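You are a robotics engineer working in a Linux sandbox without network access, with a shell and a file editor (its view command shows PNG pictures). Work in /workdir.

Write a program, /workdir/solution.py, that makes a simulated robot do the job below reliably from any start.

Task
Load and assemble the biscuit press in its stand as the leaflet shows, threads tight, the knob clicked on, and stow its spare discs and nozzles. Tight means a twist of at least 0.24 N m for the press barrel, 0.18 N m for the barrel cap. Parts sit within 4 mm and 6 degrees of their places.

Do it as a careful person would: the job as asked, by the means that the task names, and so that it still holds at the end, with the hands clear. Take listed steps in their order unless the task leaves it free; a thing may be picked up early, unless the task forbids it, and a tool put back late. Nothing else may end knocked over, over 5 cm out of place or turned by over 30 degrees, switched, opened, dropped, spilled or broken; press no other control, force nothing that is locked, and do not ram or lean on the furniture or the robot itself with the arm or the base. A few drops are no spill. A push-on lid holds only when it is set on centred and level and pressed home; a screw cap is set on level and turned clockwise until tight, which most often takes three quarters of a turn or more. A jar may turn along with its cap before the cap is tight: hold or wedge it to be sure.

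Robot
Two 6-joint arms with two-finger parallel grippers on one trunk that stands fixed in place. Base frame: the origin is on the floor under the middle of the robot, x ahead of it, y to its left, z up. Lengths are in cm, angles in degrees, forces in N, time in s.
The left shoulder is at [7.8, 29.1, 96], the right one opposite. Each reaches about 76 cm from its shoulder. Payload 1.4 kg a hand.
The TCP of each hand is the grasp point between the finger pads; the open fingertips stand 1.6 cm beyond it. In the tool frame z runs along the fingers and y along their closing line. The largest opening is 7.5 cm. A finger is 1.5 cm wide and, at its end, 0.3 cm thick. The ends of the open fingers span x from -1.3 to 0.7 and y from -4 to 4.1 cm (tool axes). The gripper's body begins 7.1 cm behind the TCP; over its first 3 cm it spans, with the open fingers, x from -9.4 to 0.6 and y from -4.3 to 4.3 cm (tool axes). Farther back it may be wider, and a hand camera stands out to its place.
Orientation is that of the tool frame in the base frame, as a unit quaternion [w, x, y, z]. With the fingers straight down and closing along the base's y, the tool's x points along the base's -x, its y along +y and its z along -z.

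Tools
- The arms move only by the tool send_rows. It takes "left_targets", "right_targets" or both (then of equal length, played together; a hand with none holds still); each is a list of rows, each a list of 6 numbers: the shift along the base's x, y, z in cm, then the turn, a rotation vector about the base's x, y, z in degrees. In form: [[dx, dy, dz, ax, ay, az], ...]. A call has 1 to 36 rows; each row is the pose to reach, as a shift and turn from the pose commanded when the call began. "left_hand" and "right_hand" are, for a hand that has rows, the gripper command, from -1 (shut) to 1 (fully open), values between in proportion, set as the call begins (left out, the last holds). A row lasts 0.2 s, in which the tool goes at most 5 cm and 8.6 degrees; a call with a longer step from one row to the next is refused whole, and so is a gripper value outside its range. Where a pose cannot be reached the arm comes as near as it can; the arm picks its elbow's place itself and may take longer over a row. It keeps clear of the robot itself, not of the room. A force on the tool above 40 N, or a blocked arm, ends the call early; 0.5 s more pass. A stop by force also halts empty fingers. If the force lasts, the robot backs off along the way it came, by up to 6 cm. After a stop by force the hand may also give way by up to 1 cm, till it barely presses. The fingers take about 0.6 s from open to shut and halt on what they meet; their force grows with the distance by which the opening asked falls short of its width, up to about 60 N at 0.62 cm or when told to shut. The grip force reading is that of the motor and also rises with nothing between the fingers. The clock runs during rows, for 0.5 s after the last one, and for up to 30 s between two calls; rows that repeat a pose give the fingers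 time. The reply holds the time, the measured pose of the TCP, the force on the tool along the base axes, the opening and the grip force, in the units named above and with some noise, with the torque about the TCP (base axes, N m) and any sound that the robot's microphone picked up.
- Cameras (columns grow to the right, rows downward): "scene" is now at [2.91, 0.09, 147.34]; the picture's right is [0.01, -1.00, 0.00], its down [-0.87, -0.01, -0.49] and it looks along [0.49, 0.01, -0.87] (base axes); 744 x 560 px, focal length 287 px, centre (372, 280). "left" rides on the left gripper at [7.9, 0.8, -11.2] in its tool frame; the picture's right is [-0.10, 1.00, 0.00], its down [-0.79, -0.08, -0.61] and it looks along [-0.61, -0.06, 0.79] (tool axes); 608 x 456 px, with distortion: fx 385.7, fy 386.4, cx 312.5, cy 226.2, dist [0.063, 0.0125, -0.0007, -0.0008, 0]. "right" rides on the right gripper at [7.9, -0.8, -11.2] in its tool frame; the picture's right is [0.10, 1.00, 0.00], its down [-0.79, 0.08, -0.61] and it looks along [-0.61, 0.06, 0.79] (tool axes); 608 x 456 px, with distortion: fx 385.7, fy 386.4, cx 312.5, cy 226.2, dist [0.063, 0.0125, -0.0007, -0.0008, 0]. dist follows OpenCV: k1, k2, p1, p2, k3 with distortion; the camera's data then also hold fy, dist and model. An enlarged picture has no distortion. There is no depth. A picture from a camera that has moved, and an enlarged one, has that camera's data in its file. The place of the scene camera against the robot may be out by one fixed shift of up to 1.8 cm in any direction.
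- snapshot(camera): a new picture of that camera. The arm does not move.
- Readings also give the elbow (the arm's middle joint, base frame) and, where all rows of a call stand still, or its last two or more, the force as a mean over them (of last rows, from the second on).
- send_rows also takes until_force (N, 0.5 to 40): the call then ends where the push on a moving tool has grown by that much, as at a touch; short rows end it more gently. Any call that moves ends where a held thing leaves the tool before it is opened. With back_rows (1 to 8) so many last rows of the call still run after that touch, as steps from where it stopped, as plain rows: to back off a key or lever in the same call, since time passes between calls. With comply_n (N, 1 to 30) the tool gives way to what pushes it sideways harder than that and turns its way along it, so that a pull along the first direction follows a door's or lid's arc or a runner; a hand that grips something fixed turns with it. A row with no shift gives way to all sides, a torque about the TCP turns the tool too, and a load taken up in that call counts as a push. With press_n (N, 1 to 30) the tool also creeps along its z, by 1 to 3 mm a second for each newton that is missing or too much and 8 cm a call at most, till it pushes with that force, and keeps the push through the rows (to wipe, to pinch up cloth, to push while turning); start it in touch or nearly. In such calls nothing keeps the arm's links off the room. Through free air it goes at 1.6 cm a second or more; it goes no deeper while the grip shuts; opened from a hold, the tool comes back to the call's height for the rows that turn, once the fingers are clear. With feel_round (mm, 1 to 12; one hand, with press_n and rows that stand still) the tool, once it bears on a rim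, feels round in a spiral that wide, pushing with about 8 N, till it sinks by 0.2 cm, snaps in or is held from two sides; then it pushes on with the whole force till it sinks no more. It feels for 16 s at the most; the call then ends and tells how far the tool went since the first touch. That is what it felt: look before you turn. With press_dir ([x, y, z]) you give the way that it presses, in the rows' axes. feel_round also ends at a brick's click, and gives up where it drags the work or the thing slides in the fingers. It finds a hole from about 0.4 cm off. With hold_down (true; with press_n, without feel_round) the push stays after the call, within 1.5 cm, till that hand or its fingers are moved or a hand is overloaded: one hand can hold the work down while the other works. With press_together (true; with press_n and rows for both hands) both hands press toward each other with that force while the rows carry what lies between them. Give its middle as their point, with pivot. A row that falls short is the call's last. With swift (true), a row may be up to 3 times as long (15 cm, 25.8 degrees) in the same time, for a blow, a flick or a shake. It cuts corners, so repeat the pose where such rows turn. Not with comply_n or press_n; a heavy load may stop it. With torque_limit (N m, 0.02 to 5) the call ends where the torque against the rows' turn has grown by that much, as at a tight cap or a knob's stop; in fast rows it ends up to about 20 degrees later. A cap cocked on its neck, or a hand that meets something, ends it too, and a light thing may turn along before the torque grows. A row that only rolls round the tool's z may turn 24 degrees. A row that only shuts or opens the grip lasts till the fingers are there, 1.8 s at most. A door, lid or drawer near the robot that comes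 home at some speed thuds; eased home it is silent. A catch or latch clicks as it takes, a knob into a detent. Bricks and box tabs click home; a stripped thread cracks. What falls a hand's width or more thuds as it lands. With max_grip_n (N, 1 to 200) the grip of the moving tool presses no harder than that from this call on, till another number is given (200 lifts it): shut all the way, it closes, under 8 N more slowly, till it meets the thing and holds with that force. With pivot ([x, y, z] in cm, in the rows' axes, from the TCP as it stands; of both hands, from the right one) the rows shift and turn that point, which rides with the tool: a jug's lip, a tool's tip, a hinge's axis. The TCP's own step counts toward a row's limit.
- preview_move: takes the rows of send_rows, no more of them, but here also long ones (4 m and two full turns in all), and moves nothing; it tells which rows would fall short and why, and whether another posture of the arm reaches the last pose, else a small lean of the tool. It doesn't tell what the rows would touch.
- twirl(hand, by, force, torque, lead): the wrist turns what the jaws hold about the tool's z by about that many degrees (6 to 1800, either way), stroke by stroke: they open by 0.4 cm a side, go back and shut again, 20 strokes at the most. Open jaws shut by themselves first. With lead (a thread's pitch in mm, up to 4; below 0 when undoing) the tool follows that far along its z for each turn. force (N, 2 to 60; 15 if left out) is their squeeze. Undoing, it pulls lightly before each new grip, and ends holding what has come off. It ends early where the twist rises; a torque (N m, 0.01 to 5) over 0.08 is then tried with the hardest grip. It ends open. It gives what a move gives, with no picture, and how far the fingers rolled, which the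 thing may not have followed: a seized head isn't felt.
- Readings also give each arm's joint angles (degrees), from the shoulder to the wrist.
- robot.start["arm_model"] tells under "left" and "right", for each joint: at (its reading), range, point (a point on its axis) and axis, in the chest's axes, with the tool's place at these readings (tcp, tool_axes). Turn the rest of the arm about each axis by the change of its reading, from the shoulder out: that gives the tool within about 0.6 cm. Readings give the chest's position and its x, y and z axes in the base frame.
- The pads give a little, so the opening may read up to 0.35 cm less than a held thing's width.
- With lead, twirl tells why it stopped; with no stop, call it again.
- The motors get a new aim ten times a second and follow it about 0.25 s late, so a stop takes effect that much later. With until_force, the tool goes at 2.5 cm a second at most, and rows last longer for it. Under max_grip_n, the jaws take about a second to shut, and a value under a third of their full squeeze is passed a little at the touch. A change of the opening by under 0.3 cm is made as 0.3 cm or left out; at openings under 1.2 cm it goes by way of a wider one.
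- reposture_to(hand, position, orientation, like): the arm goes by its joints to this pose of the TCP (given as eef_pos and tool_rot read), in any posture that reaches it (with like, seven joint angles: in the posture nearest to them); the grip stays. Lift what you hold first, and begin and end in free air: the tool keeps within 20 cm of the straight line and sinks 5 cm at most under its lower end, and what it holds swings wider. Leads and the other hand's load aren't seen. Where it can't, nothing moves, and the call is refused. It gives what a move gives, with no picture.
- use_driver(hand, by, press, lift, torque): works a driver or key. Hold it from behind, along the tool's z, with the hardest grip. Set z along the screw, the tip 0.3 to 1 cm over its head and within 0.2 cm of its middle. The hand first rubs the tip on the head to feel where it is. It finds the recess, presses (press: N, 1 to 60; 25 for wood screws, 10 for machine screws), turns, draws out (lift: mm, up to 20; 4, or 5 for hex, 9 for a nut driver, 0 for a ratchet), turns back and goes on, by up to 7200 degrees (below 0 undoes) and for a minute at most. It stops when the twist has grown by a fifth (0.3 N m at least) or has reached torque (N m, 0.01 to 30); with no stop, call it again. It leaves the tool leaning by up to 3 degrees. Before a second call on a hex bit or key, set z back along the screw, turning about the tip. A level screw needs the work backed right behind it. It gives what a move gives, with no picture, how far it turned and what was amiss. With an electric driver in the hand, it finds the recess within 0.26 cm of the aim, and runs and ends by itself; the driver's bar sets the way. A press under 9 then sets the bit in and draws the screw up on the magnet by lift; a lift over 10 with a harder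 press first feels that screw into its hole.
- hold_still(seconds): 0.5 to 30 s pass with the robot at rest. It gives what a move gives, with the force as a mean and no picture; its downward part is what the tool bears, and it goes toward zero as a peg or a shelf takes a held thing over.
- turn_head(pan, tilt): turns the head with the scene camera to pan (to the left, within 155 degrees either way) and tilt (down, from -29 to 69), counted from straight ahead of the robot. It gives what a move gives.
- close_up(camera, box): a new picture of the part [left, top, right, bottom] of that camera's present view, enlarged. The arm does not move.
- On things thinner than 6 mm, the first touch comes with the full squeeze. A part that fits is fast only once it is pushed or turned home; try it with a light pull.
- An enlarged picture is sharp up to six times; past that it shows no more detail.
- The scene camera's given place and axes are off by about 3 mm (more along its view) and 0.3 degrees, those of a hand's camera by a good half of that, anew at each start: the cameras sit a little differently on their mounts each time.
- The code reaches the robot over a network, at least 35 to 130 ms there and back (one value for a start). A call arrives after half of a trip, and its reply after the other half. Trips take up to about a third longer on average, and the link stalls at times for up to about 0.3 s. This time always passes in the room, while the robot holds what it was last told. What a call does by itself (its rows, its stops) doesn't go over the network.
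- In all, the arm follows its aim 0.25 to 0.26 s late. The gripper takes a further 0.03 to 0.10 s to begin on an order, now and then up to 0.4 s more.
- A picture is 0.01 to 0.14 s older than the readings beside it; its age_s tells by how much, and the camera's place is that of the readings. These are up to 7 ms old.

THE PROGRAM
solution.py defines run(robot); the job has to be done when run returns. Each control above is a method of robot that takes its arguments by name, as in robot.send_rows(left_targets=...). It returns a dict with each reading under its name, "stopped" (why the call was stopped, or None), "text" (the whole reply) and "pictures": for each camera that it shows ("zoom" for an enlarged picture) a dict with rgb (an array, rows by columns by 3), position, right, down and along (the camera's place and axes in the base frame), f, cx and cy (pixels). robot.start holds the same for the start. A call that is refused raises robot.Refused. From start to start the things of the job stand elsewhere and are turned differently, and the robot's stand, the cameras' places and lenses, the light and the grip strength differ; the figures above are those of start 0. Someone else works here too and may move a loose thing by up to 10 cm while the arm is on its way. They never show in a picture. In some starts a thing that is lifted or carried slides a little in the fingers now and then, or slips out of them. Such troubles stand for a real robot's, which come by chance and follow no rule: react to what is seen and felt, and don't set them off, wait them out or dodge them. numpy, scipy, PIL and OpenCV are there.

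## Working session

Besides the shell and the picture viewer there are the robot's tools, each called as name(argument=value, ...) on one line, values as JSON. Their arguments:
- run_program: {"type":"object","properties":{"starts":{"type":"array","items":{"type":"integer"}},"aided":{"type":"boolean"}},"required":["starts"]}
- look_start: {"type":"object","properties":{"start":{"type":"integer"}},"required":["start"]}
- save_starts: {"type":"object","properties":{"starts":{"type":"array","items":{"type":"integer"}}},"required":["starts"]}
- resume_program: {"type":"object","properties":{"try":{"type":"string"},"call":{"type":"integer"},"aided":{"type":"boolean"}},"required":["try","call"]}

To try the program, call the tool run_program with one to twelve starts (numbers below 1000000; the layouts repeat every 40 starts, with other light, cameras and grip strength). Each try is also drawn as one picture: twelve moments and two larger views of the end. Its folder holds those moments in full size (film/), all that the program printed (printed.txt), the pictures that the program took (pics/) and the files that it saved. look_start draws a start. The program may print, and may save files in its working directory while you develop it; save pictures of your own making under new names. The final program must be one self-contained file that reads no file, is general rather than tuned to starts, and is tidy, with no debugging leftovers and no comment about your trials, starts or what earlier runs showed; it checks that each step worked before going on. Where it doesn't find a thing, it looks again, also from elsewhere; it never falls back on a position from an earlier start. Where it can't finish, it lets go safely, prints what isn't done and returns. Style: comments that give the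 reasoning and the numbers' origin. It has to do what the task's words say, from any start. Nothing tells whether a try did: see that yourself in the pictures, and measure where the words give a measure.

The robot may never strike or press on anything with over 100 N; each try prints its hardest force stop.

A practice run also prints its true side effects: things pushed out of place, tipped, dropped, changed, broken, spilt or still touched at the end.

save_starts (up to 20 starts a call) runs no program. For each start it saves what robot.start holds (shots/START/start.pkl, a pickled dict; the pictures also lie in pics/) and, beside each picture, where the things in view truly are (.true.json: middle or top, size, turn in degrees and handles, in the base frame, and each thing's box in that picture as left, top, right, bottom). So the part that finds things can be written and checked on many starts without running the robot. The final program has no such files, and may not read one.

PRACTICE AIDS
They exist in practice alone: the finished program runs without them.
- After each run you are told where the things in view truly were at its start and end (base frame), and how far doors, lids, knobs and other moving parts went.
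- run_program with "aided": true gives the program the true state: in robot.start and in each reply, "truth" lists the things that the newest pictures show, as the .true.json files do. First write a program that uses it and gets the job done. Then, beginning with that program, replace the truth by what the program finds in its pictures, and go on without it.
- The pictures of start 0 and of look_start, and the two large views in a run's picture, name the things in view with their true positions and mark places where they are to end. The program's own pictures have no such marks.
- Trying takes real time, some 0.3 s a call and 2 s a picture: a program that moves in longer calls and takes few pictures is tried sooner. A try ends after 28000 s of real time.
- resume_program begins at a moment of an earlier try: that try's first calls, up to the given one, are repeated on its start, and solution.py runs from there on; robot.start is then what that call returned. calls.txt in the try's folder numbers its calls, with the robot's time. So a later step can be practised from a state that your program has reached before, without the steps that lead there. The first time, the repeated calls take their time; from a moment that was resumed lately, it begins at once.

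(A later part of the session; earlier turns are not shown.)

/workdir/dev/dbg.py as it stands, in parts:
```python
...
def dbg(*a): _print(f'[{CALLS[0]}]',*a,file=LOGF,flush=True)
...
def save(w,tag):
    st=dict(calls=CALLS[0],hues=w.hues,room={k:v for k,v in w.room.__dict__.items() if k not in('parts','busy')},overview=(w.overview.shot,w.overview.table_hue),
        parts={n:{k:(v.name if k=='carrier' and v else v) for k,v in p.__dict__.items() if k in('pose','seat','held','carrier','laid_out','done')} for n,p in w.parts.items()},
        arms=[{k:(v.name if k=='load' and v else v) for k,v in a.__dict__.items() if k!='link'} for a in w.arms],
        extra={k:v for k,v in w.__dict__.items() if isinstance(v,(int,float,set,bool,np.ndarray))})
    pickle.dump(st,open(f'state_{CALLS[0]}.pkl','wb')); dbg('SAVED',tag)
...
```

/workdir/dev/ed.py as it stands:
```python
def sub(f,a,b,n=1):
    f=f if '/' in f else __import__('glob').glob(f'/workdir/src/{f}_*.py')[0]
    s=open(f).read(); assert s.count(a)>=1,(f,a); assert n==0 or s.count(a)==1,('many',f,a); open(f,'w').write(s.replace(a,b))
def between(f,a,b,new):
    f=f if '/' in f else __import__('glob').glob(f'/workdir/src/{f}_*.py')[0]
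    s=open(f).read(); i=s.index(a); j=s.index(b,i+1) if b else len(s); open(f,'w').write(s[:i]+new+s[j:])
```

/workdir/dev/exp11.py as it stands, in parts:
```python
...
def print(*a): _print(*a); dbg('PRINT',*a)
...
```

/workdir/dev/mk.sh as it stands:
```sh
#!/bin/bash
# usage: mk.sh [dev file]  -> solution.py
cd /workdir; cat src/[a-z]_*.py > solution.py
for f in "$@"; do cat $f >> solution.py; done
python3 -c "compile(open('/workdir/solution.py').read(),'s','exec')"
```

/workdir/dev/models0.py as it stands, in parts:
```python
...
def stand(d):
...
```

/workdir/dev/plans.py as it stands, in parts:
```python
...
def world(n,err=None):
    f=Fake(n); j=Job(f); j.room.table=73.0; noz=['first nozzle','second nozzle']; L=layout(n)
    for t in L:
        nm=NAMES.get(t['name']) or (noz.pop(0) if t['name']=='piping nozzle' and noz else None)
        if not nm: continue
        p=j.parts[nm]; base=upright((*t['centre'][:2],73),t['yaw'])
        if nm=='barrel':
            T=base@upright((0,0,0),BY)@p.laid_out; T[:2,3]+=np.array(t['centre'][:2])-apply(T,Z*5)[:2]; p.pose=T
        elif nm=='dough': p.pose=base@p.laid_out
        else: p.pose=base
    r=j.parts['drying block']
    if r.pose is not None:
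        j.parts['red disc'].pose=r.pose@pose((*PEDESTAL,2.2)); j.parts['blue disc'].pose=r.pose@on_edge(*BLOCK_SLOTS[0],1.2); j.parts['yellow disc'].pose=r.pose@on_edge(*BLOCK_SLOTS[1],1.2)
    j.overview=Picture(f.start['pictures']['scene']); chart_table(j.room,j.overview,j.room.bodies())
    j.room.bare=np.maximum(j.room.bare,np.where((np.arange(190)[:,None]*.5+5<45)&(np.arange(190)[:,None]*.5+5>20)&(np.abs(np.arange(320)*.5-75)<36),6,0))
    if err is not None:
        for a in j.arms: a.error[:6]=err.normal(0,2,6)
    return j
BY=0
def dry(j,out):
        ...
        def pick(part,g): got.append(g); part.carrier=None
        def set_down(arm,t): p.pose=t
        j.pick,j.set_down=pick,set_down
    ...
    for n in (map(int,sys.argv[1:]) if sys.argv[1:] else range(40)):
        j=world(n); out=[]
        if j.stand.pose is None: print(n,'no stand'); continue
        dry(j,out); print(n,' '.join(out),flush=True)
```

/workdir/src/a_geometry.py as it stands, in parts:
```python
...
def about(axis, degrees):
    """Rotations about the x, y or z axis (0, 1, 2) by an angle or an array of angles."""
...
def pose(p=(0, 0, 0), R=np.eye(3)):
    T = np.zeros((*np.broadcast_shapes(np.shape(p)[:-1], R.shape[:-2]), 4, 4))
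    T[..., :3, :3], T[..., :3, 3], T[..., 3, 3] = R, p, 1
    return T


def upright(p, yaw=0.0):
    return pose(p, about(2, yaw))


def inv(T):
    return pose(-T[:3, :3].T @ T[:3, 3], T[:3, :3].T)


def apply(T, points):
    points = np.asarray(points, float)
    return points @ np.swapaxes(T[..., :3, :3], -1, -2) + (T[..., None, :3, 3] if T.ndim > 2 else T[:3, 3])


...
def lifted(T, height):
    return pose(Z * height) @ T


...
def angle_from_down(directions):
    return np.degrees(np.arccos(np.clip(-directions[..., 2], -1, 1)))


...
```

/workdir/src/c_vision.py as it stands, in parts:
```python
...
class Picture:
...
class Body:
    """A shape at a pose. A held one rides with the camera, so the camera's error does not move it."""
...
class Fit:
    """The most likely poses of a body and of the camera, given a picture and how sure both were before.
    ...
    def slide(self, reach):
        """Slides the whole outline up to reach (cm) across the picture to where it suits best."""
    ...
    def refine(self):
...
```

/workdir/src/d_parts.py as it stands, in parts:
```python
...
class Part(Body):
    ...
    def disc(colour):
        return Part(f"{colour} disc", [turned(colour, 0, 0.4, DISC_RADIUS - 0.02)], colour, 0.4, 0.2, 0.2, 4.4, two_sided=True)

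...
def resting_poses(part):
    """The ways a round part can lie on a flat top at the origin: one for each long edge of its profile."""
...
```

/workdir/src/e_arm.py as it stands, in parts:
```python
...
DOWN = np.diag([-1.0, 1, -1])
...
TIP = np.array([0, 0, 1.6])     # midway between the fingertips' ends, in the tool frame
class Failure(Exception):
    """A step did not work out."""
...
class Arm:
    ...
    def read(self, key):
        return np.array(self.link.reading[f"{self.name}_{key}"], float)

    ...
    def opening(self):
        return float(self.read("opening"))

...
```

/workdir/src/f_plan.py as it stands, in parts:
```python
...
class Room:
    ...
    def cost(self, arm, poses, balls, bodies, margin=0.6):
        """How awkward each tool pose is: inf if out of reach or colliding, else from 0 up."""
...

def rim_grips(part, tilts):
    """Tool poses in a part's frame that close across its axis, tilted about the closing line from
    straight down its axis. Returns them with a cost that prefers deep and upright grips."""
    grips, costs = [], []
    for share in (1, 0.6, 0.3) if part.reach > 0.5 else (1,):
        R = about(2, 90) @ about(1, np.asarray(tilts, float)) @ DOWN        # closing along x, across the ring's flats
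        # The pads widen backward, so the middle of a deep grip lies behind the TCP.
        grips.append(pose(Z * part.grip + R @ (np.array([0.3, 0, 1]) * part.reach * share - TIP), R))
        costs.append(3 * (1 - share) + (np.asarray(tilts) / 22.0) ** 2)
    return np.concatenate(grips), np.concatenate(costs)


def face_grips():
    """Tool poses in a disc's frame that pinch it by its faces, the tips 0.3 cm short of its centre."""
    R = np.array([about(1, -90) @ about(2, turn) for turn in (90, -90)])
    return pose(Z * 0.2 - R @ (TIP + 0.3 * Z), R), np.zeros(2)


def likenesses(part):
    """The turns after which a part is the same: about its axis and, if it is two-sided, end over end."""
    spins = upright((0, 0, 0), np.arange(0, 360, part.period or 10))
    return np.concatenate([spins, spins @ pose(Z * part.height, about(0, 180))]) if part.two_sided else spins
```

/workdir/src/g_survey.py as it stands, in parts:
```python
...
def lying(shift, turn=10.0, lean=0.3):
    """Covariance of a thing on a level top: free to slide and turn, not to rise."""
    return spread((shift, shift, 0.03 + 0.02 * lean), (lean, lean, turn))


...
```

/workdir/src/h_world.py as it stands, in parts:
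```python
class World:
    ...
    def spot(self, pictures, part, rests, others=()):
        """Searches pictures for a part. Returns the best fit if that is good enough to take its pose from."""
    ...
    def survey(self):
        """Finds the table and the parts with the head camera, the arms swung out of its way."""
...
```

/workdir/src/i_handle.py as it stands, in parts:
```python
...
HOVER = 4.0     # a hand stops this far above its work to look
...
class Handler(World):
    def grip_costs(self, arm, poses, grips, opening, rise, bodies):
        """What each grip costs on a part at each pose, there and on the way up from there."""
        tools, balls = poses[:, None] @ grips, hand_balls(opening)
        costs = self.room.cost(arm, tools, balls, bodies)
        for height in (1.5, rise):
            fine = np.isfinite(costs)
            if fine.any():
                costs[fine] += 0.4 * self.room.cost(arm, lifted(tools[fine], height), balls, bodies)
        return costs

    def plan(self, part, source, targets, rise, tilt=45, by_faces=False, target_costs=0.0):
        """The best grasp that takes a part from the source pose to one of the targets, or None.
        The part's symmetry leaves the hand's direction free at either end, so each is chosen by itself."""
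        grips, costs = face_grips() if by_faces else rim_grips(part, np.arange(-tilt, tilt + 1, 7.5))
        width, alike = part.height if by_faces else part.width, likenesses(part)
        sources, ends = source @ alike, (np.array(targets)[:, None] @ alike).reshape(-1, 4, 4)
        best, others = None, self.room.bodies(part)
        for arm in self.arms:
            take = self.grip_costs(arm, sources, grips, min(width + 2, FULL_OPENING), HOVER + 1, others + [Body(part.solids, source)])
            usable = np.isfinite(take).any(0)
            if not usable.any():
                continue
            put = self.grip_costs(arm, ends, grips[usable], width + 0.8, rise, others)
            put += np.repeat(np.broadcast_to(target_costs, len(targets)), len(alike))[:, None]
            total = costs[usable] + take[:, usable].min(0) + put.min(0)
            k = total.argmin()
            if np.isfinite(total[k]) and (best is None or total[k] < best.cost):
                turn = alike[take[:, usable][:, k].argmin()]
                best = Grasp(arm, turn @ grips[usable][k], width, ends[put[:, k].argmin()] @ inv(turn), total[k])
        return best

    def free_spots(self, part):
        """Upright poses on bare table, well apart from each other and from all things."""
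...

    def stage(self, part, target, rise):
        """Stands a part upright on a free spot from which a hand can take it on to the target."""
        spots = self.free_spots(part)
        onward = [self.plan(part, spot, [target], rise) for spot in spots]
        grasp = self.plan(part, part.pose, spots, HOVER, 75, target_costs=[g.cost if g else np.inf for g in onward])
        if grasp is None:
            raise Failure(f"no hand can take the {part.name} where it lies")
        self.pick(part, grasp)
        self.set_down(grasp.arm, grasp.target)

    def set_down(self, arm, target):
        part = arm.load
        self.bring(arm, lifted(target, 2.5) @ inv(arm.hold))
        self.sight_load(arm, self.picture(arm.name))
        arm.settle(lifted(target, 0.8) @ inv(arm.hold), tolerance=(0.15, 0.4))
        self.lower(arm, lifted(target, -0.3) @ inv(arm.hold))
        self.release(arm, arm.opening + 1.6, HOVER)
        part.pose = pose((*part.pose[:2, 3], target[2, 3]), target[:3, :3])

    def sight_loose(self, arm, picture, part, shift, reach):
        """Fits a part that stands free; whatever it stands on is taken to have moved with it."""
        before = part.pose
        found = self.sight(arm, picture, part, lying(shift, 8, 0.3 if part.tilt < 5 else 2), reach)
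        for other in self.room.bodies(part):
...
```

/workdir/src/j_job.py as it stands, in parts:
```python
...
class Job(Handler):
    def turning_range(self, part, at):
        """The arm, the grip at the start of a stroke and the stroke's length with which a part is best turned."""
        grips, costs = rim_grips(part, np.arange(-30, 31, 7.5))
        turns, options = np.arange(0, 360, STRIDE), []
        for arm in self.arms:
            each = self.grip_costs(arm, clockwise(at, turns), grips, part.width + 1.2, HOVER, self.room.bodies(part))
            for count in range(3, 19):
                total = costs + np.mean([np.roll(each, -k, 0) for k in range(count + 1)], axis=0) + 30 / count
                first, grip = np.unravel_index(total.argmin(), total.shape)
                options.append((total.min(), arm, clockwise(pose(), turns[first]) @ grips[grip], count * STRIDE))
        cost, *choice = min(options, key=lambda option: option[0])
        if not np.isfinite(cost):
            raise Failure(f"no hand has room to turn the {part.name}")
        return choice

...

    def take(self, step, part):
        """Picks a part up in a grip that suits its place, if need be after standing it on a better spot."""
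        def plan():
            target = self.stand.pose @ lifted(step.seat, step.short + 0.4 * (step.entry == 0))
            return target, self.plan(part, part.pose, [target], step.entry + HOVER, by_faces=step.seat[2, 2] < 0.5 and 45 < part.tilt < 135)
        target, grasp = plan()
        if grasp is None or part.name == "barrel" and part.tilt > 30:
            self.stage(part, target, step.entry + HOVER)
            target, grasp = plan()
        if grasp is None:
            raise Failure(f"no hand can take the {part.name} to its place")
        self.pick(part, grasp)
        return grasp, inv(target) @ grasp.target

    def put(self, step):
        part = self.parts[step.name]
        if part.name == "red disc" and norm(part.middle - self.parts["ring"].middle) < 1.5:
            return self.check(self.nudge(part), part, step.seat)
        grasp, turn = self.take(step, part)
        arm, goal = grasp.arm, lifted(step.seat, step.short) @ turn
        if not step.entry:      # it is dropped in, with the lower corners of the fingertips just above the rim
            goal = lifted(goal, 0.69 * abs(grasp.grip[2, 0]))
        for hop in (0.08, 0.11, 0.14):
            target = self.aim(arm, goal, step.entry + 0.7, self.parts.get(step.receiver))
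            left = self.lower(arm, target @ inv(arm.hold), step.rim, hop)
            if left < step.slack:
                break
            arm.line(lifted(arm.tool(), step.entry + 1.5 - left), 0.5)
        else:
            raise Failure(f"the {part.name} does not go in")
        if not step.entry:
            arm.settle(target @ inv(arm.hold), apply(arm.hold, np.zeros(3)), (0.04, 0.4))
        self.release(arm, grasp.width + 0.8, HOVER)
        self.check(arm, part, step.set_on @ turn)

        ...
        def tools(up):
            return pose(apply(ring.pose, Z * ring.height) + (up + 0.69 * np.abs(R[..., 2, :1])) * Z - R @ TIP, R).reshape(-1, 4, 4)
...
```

View /workdir/view/m.png

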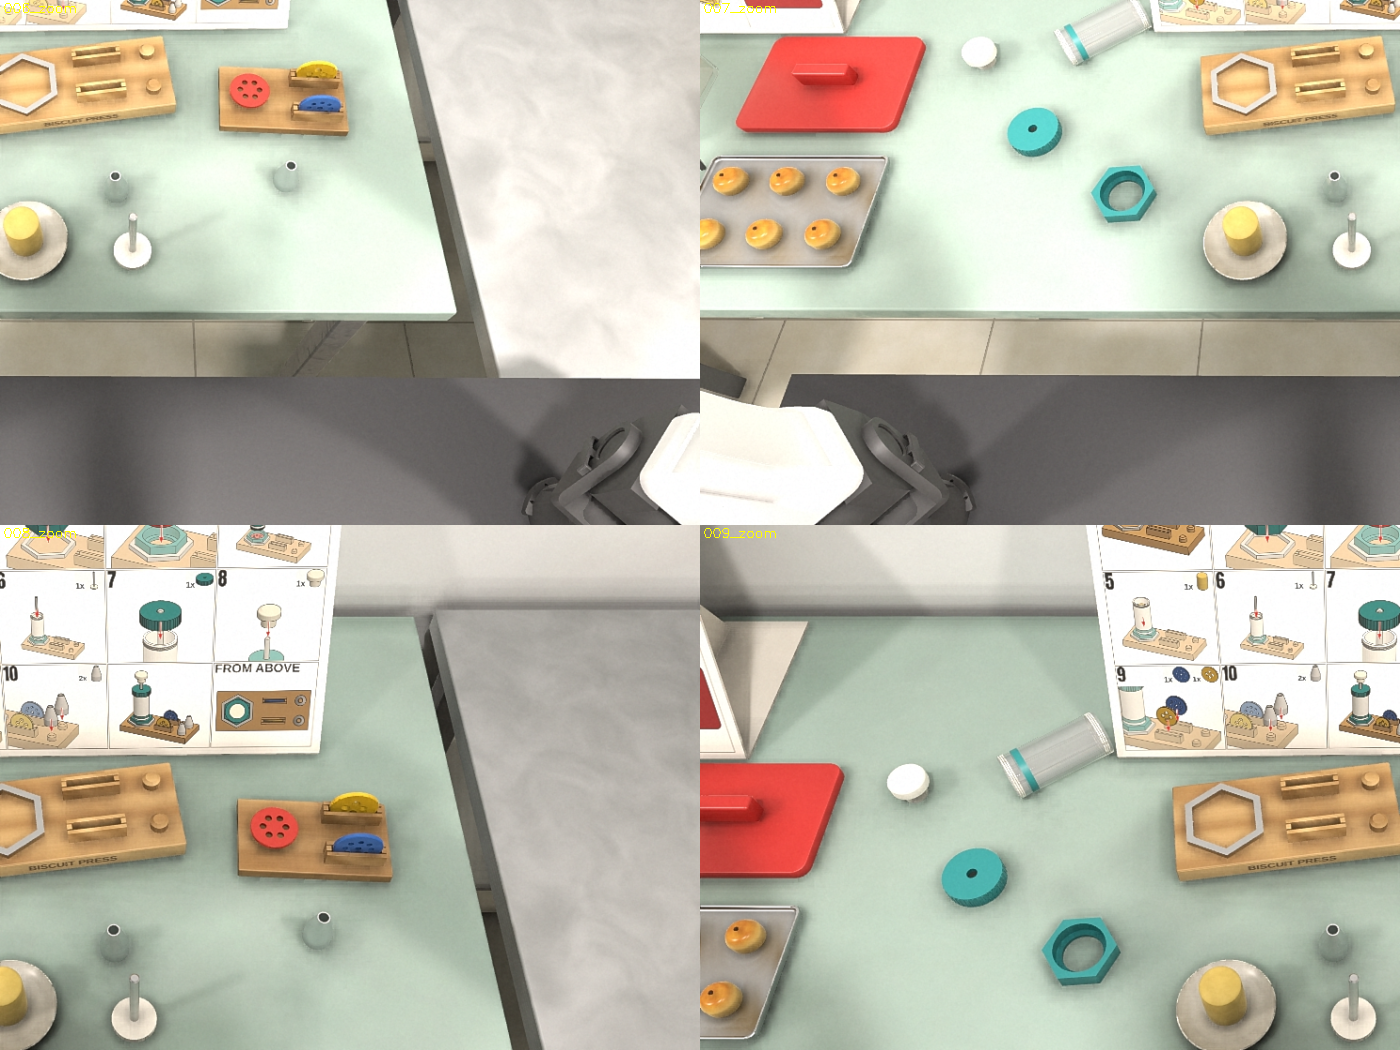

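```bash
cd /workdir && python3 - <<'E'
exec(open('/workdir/dev/ed.py').read())
between('f','def rim_grips','def face_grips','''def rim_grips(part, tilt, heights=None):
    """Tool poses in a part's frame that close across its axis, tilted about the closing line by up to so
    many degrees from straight down its axis. Returns them with a cost that prefers deep grips."""
    R = about(2, 90) @ about(1, np.arange(-tilt, tilt + 1, 7.5)) @ DOWN        # closing along x, across the ring's flats
    grips, costs = [], []
    for height in heights or [part.grip]:
        for share in (1, 0.6, 0.3) if part.reach > 0.5 and height == part.grip else (1,):
            # The pads widen backward, so the middle of a deep grip lies behind the TCP.
            grips.append(pose(Z * height + R @ (np.array([0.3, 0, 1]) * part.reach * share - TIP), R))
            costs.append(np.full(len(R), 3 * (1 - share) + (height != part.grip)))
    return np.concatenate(grips), np.concatenate(costs)


''')
sub('i','''        costs = self.room.cost(arm, tools, balls, bodies)
        for height''','''        costs = self.room.cost(arm, tools, balls, bodies) + (angle_from_down(tools[..., :3, 2]) / 31) ** 2
        for height''')
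sub('i','''    def plan(self, part, source, targets, rise, tilt=45, by_faces=False, target_costs=0.0):
        """The best grasp that takes a part from the source pose to one of the targets, or None.
        The part's symmetry leaves the hand's direction free at either end, so each is chosen by itself."""
        grips, costs = face_grips() if by_faces else rim_grips(part, np.arange(-tilt, tilt + 1, 7.5))
        width, alike = part.height if by_faces else part.width, likenesses(part)
''','''    def plan(self, part, source, targets, rise, choice, target_costs=0.0):
        """The best grasp that takes a part from the source pose to one of the targets by one of a choice of grips,
        or None. The part's symmetry leaves the hand's direction free at either end, so each is chosen by itself."""
        (grips, costs, width), alike = choice, likenesses(part)
''')
sub('f','''    return np.concatenate(grips), np.concatenate(costs)
''','''    return np.concatenate(grips), np.concatenate(costs), part.width
''')
sub('f','Returns them with a cost that prefers deep grips.','Returns them, a cost that prefers deep grips, and the opening.')
sub('f','''def face_grips():''','''def face_grips(disc):''')
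sub('f','''pose(Z * 0.2 - R @ (TIP + 0.3 * Z), R), np.zeros(2)''','''pose(Z * disc.grip - R @ (TIP + 0.3 * Z), R), np.zeros(2), disc.height''')
between('i','    def stage(','    def set_down','''    def stage(self, part, target, rise):
        """Stands a part upright on a free spot from which a hand can take it on to the target.
        Where no hand can do that in one go, lays it on its side in a way that makes it possible."""
        def costs(sources, targets, height, choice):
            return [getattr(self.plan(part, source, ends, height, choice), "cost", np.inf) for source, ends in zip(sources, targets)]

        spots = self.free_spots(part)
        onward = np.array(costs(spots, [[target]] * len(spots), rise, rim_grips(part, 45)))
        anyhow = rim_grips(part, 135, (part.grip, 5.0, 1.5) if part.name == "barrel" else None)
        grasp = self.plan(part, part.pose, spots, HOVER, anyhow, onward) if spots else None
        if grasp is None:
            sides = [(spots[k] @ upright((0, 0, 0), yaw) @ rest, k) for k in np.argsort(onward)[:3] for yaw in range(0, 360, 45)
                     for rest in resting_poses(part) if abs(rest[2, 2]) < 0.5]
            if sides:
                poses, ks = zip(*sides)
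                further = costs(poses, [[spots[k]] for k in ks], HOVER, rim_grips(part, 75))
                grasp = self.plan(part, part.pose, poses, HOVER, anyhow, further + onward[list(ks)])
        if grasp is None:
            raise Failure(f"no hand can take the {part.name} where it lies")
        self.pick(part, grasp)
        self.set_down(grasp.arm, grasp.target)

''')
between('j','    def take(','    def put(','''    def take(self, step, part):
        """Picks a part up in a grip that suits its place, if need be after moving it to a better spot."""
        for _ in range(3):
            target, lying_down = self.stand.pose @ lifted(step.seat, step.short + 0.4 * (step.entry == 0)), 45 < part.tilt < 135
            choice = face_grips(part) if lying_down and step.seat[2, 2] < 0.5 else rim_grips(part, 45)
            # A barrel held askew can't be set on its thread level enough.
            grasp = None if lying_down and part.name == "barrel" else self.plan(part, part.pose, [target], step.entry + HOVER, choice)
            if grasp:
                self.pick(part, grasp)
                return grasp, inv(target) @ grasp.target
            self.stage(part, target, step.entry + HOVER)
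        raise Failure(f"no hand can take the {part.name} to its place")

''')
sub('j','''        grips, costs = rim_grips(part, np.arange(-30, 31, 7.5))
''','''        grips, costs, _ = rim_grips(part, 30)
        costs = costs + (angle_from_down(grips[:, :3, 2]) / 31) ** 2       # a tilted hand has to swing round as it turns
''')
sub('/workdir/dev/plans.py',"""T=base@upright((0,0,0),BY)@p.laid_out; T[:2,3]+=np.array(t['centre'][:2])-apply(T,Z*5)[:2]; p.pose=T""","""pic=Picture(f.start['pictures']['scene']); opts=[]
            for by in (0,90,180,270):
                T=base@upright((0,0,0),by)@p.laid_out; T[:2,3]+=np.array(t['centre'][:2])-apply(T,Z*5)[:2]
                opts.append((Fit(pic,Body(p.solids,T),lying(1.5,3),[]).slide(2.5).refine().score,by,T))
            sc,by,p.pose=max(opts,key=lambda o:o[0]); j.note=f'[by{by} {sc:.2f}]'""")
sub('/workdir/dev/plans.py',"print(n,' '.join(out),flush=True)","print(n,getattr(j,'note',''),' '.join(out),f'{time.time()-t0:.0f}s',flush=True)")
sub('/workdir/dev/plans.py',"j=world(n); out=[]","t0=time.time(); j=world(n); out=[]")
E
(python3 dev/plans.py $(seq 0 19) > /tmp/p0.txt 2>&1 & python3 dev/plans.py $(seq 20 39) > /tmp/p1.txt 2>&1; wait); cat /tmp/p0.txt /tmp/p1.txt | sed 's/ring:/r:/;s/red :/d:/;s/barr:/B:/;s/doug:/D:/;s/plun:/P:/;s/cap:/C:/;s/knob:/K:/;s/blue:/b:/;s/yell:/y:/;s/firs:/n:/;s/seco:/n:/'
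```

```text
0 [by180 0.12] r:l3 d:r2 B:l5+l0 (l180) D:l0 P:l1 C:l1 (l170) K:l1 (l) b:r3 y:r1 n:r2 n:r0 9s
1 [by270 0.12] r:l1 d:r1 B:l6+l5+l1 (l130) D:l1 P:l2 C:l2 (l120) K:l2 (l) b:r1 y:r1 n:r0 n:r0 14s
2 [by0 0.36] r:l0 d:? B:r5+l0 (l180) D:l0 P:l1 C:l5 (l160) K:l1 (l) b:? y:? n:l4 n:r0 5s
3 [by0 0.10] r:l1 d:r0 B:l6+l5+l0 (r180) D:r0 P:l2 C:l1 (r180) K:r1 (l) b:FAIL y:FAIL n:r1 n:r0 19s
4 [by270 0.21] r:l0 d:l3 B:l6+l5+l0 (l180) D:l0 P:l1 C:l1 (l180) K:l1 (l) b:r3 y:r1 n:r2 n:r0 16s
5 [by0 0.47] r:l1 d:r0 B:l6+l0 (l180) D:l0 P:l0 C:l0 (l180) K:l0 (l) b:r1 y:r1 n:FAIL n:r0 14s
6 [by0 0.34] r:l0 d:l0 B:l5+l0 (l180) D:l0 P:l1 C:l1 (l180) K:l1 (l) b:r3 y:r1 n:r3 n:r1 9s
7 [by0 0.45] r:l0 d:r2 B:l7+l0 (l180) D:l1 P:l1 C:l1 (l170) K:l1 (l) b:r1 y:r1 n:r1 n:r0 7s
8 [by0 0.23] r:r1 d:r0 B:l5+r0 (r180) D:r0 P:l4 C:r3 (r180) K:r1 (l) b:FAIL y:FAIL n:r0 n:l0 9s
9 [by0 0.45] r:l0 d:r0 B:l5+l0 (l180) D:l0 P:l1 C:l1 (l180) K:l0 (l) b:r1 y:r1 n:r0 n:r1 10s
10 [by0 0.44] r:FAIL d:r0 B:l5+l0 (l180) D:l0 P:l0 C:l0 (l180) K:l0 (l) b:r1 y:r2 n:r0 n:r8 7s
11 [by0 0.47] r:l1 d:r1 B:l5+l0 (l180) D:l0 P:l0 C:l1 (l180) K:l0 (l) b:r1 y:r1 n:r0 n:r1 8s
12 [by0 0.54] r:l9+r2 d:? B:l7+r1 (r110) D:r2 P:l3 C:l4 (r110) K:l3 (l) b:? y:? n:r1 n:r2 7s
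13 [by0 0.46] r:r0 d:r0 B:l5+r0 (r180) D:r0 P:l2 C:r3 (r180) K:r0 (l) b:r1 y:r1 n:r0 n:r0 9s
14 [by0 0.36] r:l0 d:l0 B:l7+l0 (l180) D:l1 P:l1 C:l1 (l160) K:l1 (l) b:r1 y:r1 n:r0 n:r0 8s
15 [by0 0.46] r:l0 d:? B:l6+l0 (l180) D:l0 P:l1 C:l2 (l180) K:l1 (l) b:? y:? n:r0 n:r0 6s
16 [by0 0.55] r:l0 d:r0 B:l11+l0 (l180) D:l0 P:l0 C:l0 (l180) K:l0 (l) b:r1 y:r1 n:r1 n:FAIL 16s
17 [by0 0.35] r:l0 d:r2 B:l5+l5+l0 (l180) D:l0 P:l1 C:l1 (l180) K:l0 (l) b:FAIL y:r1 n:r2 n:r4 17s
18 [by180 0.13] r:r0 d:r0 B:r5+r0 (r180) D:r0 P:l2 C:l4 (r180) K:? b:r0 y:r0 n:r0 n:r0 11s
19 [by0 0.53] r:l2 d:r0 B:l7+l0 (l180) D:FAIL P:l0 C:l1 (l180) K:l6 (r) b:r1 y:r1 n:r1 n:r4 18s
20 [by180 0.16] r:l0 d:r2 B:FAIL (l180) D:l0 P:l1 C:l1 (l180) K:l1 (l) b:FAIL y:FAIL n:FAIL n:r1 15s
21 [by0 0.40] r:l0 d:r0 B:l5+l0 (l180) D:l0 P:l0 C:l0 (l180) K:l0 (l) b:r1 y:r1 n:r0 n:l1 8s
22 [by0 0.22] r:FAIL d:r0 B:r13+r0 (r140) D:r1 P:l2 C:l2 (r140) K:l2 (l) b:r1 y:r1 n:r0 n:r0 8s
23 [by0 0.47] r:l1 d:r1 B:l5+l0 (l160) D:l1 P:l1 C:l2 (l130) K:l1 (l) b:r1 y:r1 n:r1 n:r0 7s
24 [by0 0.28] r:l1 d:r0 B:l5+l1 (l140) D:l1 P:l2 C:l2 (l120) K:l1 (l) b:r1 y:r1 n:r0 n:r0 8s
25 [by0 0.32] r:l0 d:r0 B:l6+r5+l0 (r180) D:r0 P:l1 C:l1 (r180) K:l0 (l) b:r1 y:r1 n:r0 n:r0 16s
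26 [by270 0.24] r:l0 d:? B:l7+l5+l0 (l180) D:l1 P:l1 C:l1 (l160) K:l1 (l) b:? y:? n:r0 n:r0 12s
27 [by0 0.36] r:l1 d:r0 B:l5+r5+r0 (r140) D:r1 P:? C:l2 (r140) K:r1 (l) b:FAIL y:r1 n:r0 n:? 13s
28 [by0 0.14] r:r3 d:r0 B:r7+r0 (r180) D:r0 P:r0 C:l5 (r180) K:l3 (r) b:FAIL y:FAIL n:r0 n:r1 7s
29 [by0 0.41] r:l0 d:r1 B:l5+l0 (l180) D:l0 P:l1 C:l1 (l180) K:l0 (l) b:r3 y:r1 n:r1 n:r0 8s
30 [by0 0.48] r:l0 d:r0 B:r5+r0 (r180) D:r1 P:l1 C:l2 (r150) K:FAIL (l) b:r1 y:r1 n:r0 n:r0 19s
31 [by0 0.37] r:l0 d:r0 B:l5+l0 (l180) D:l0 P:l1 C:l0 (l180) K:l0 (l) b:r1 y:r1 n:r3 n:r1 9s
32 [by0 0.42] r:l0 d:r0 B:l5+l5+l0 (l180) D:l0 P:l0 C:l0 (l180) K:l0 (r) b:FAIL y:FAIL n:r4 n:r1 19s
33 [by0 0.36] r:l2 d:r0 B:l5+l0 (l180) D:l0 P:l0 C:l0 (l180) K:l2 (l) b:r1 y:r1 n:l0 n:r0 9s
34 [by0 0.34] r:l0 d:r0 B:l5+l5+l0 (l180) D:l0 P:l1 C:l1 (l180) K:l0 (l) b:r1 y:r1 n:r0 n:r0 16s
35 [by0 0.49] r:l0 d:r0 B:l5+l5+l0 (l180) D:l0 P:l0 C:l1 (l180) K:l0 (l) b:r1 y:r1 n:r0 n:r1 20s
36 [by0 0.35] r:l1 d:r1 B:l7+r1 (r140) D:r1 P:l2 C:l3 (r120) K:l3 (l) b:l4 y:l3 n:l0 n:r6 7s
37 [by0 0.42] r:l3 d:? B:l7+r0 (r180) D:r1 P:r1 C:l4 (r140) K:l3 (l) b:? y:? n:r0 n:r0 5s
38 [by270 0.12] r:r2 d:r1 B:l6+r2 (r100) D:r2 P:l3 C:l4 (r100) K:l7 (FAIL) b:FAIL y:FAIL n:r6 n:r1 9s
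39 [by0 0.36] r:l1 d:r0 B:l5+r0 (r180) D:r0 P:r1 C:l2 (r180) K:r1 (l) b:r1 y:r1 n:r1 n:r0 7s
```

```bash
cd /workdir && cat > dev/exp15.py <<'E'
def run(robot):
    w=Job(robot)
    try: w.survey()
    except Failure as e: dbg('FAIL',e)
    save(w,'survey')
E
dev/mk.sh dev/dbg.py dev/exp15.py
```

```text
(no output)
```

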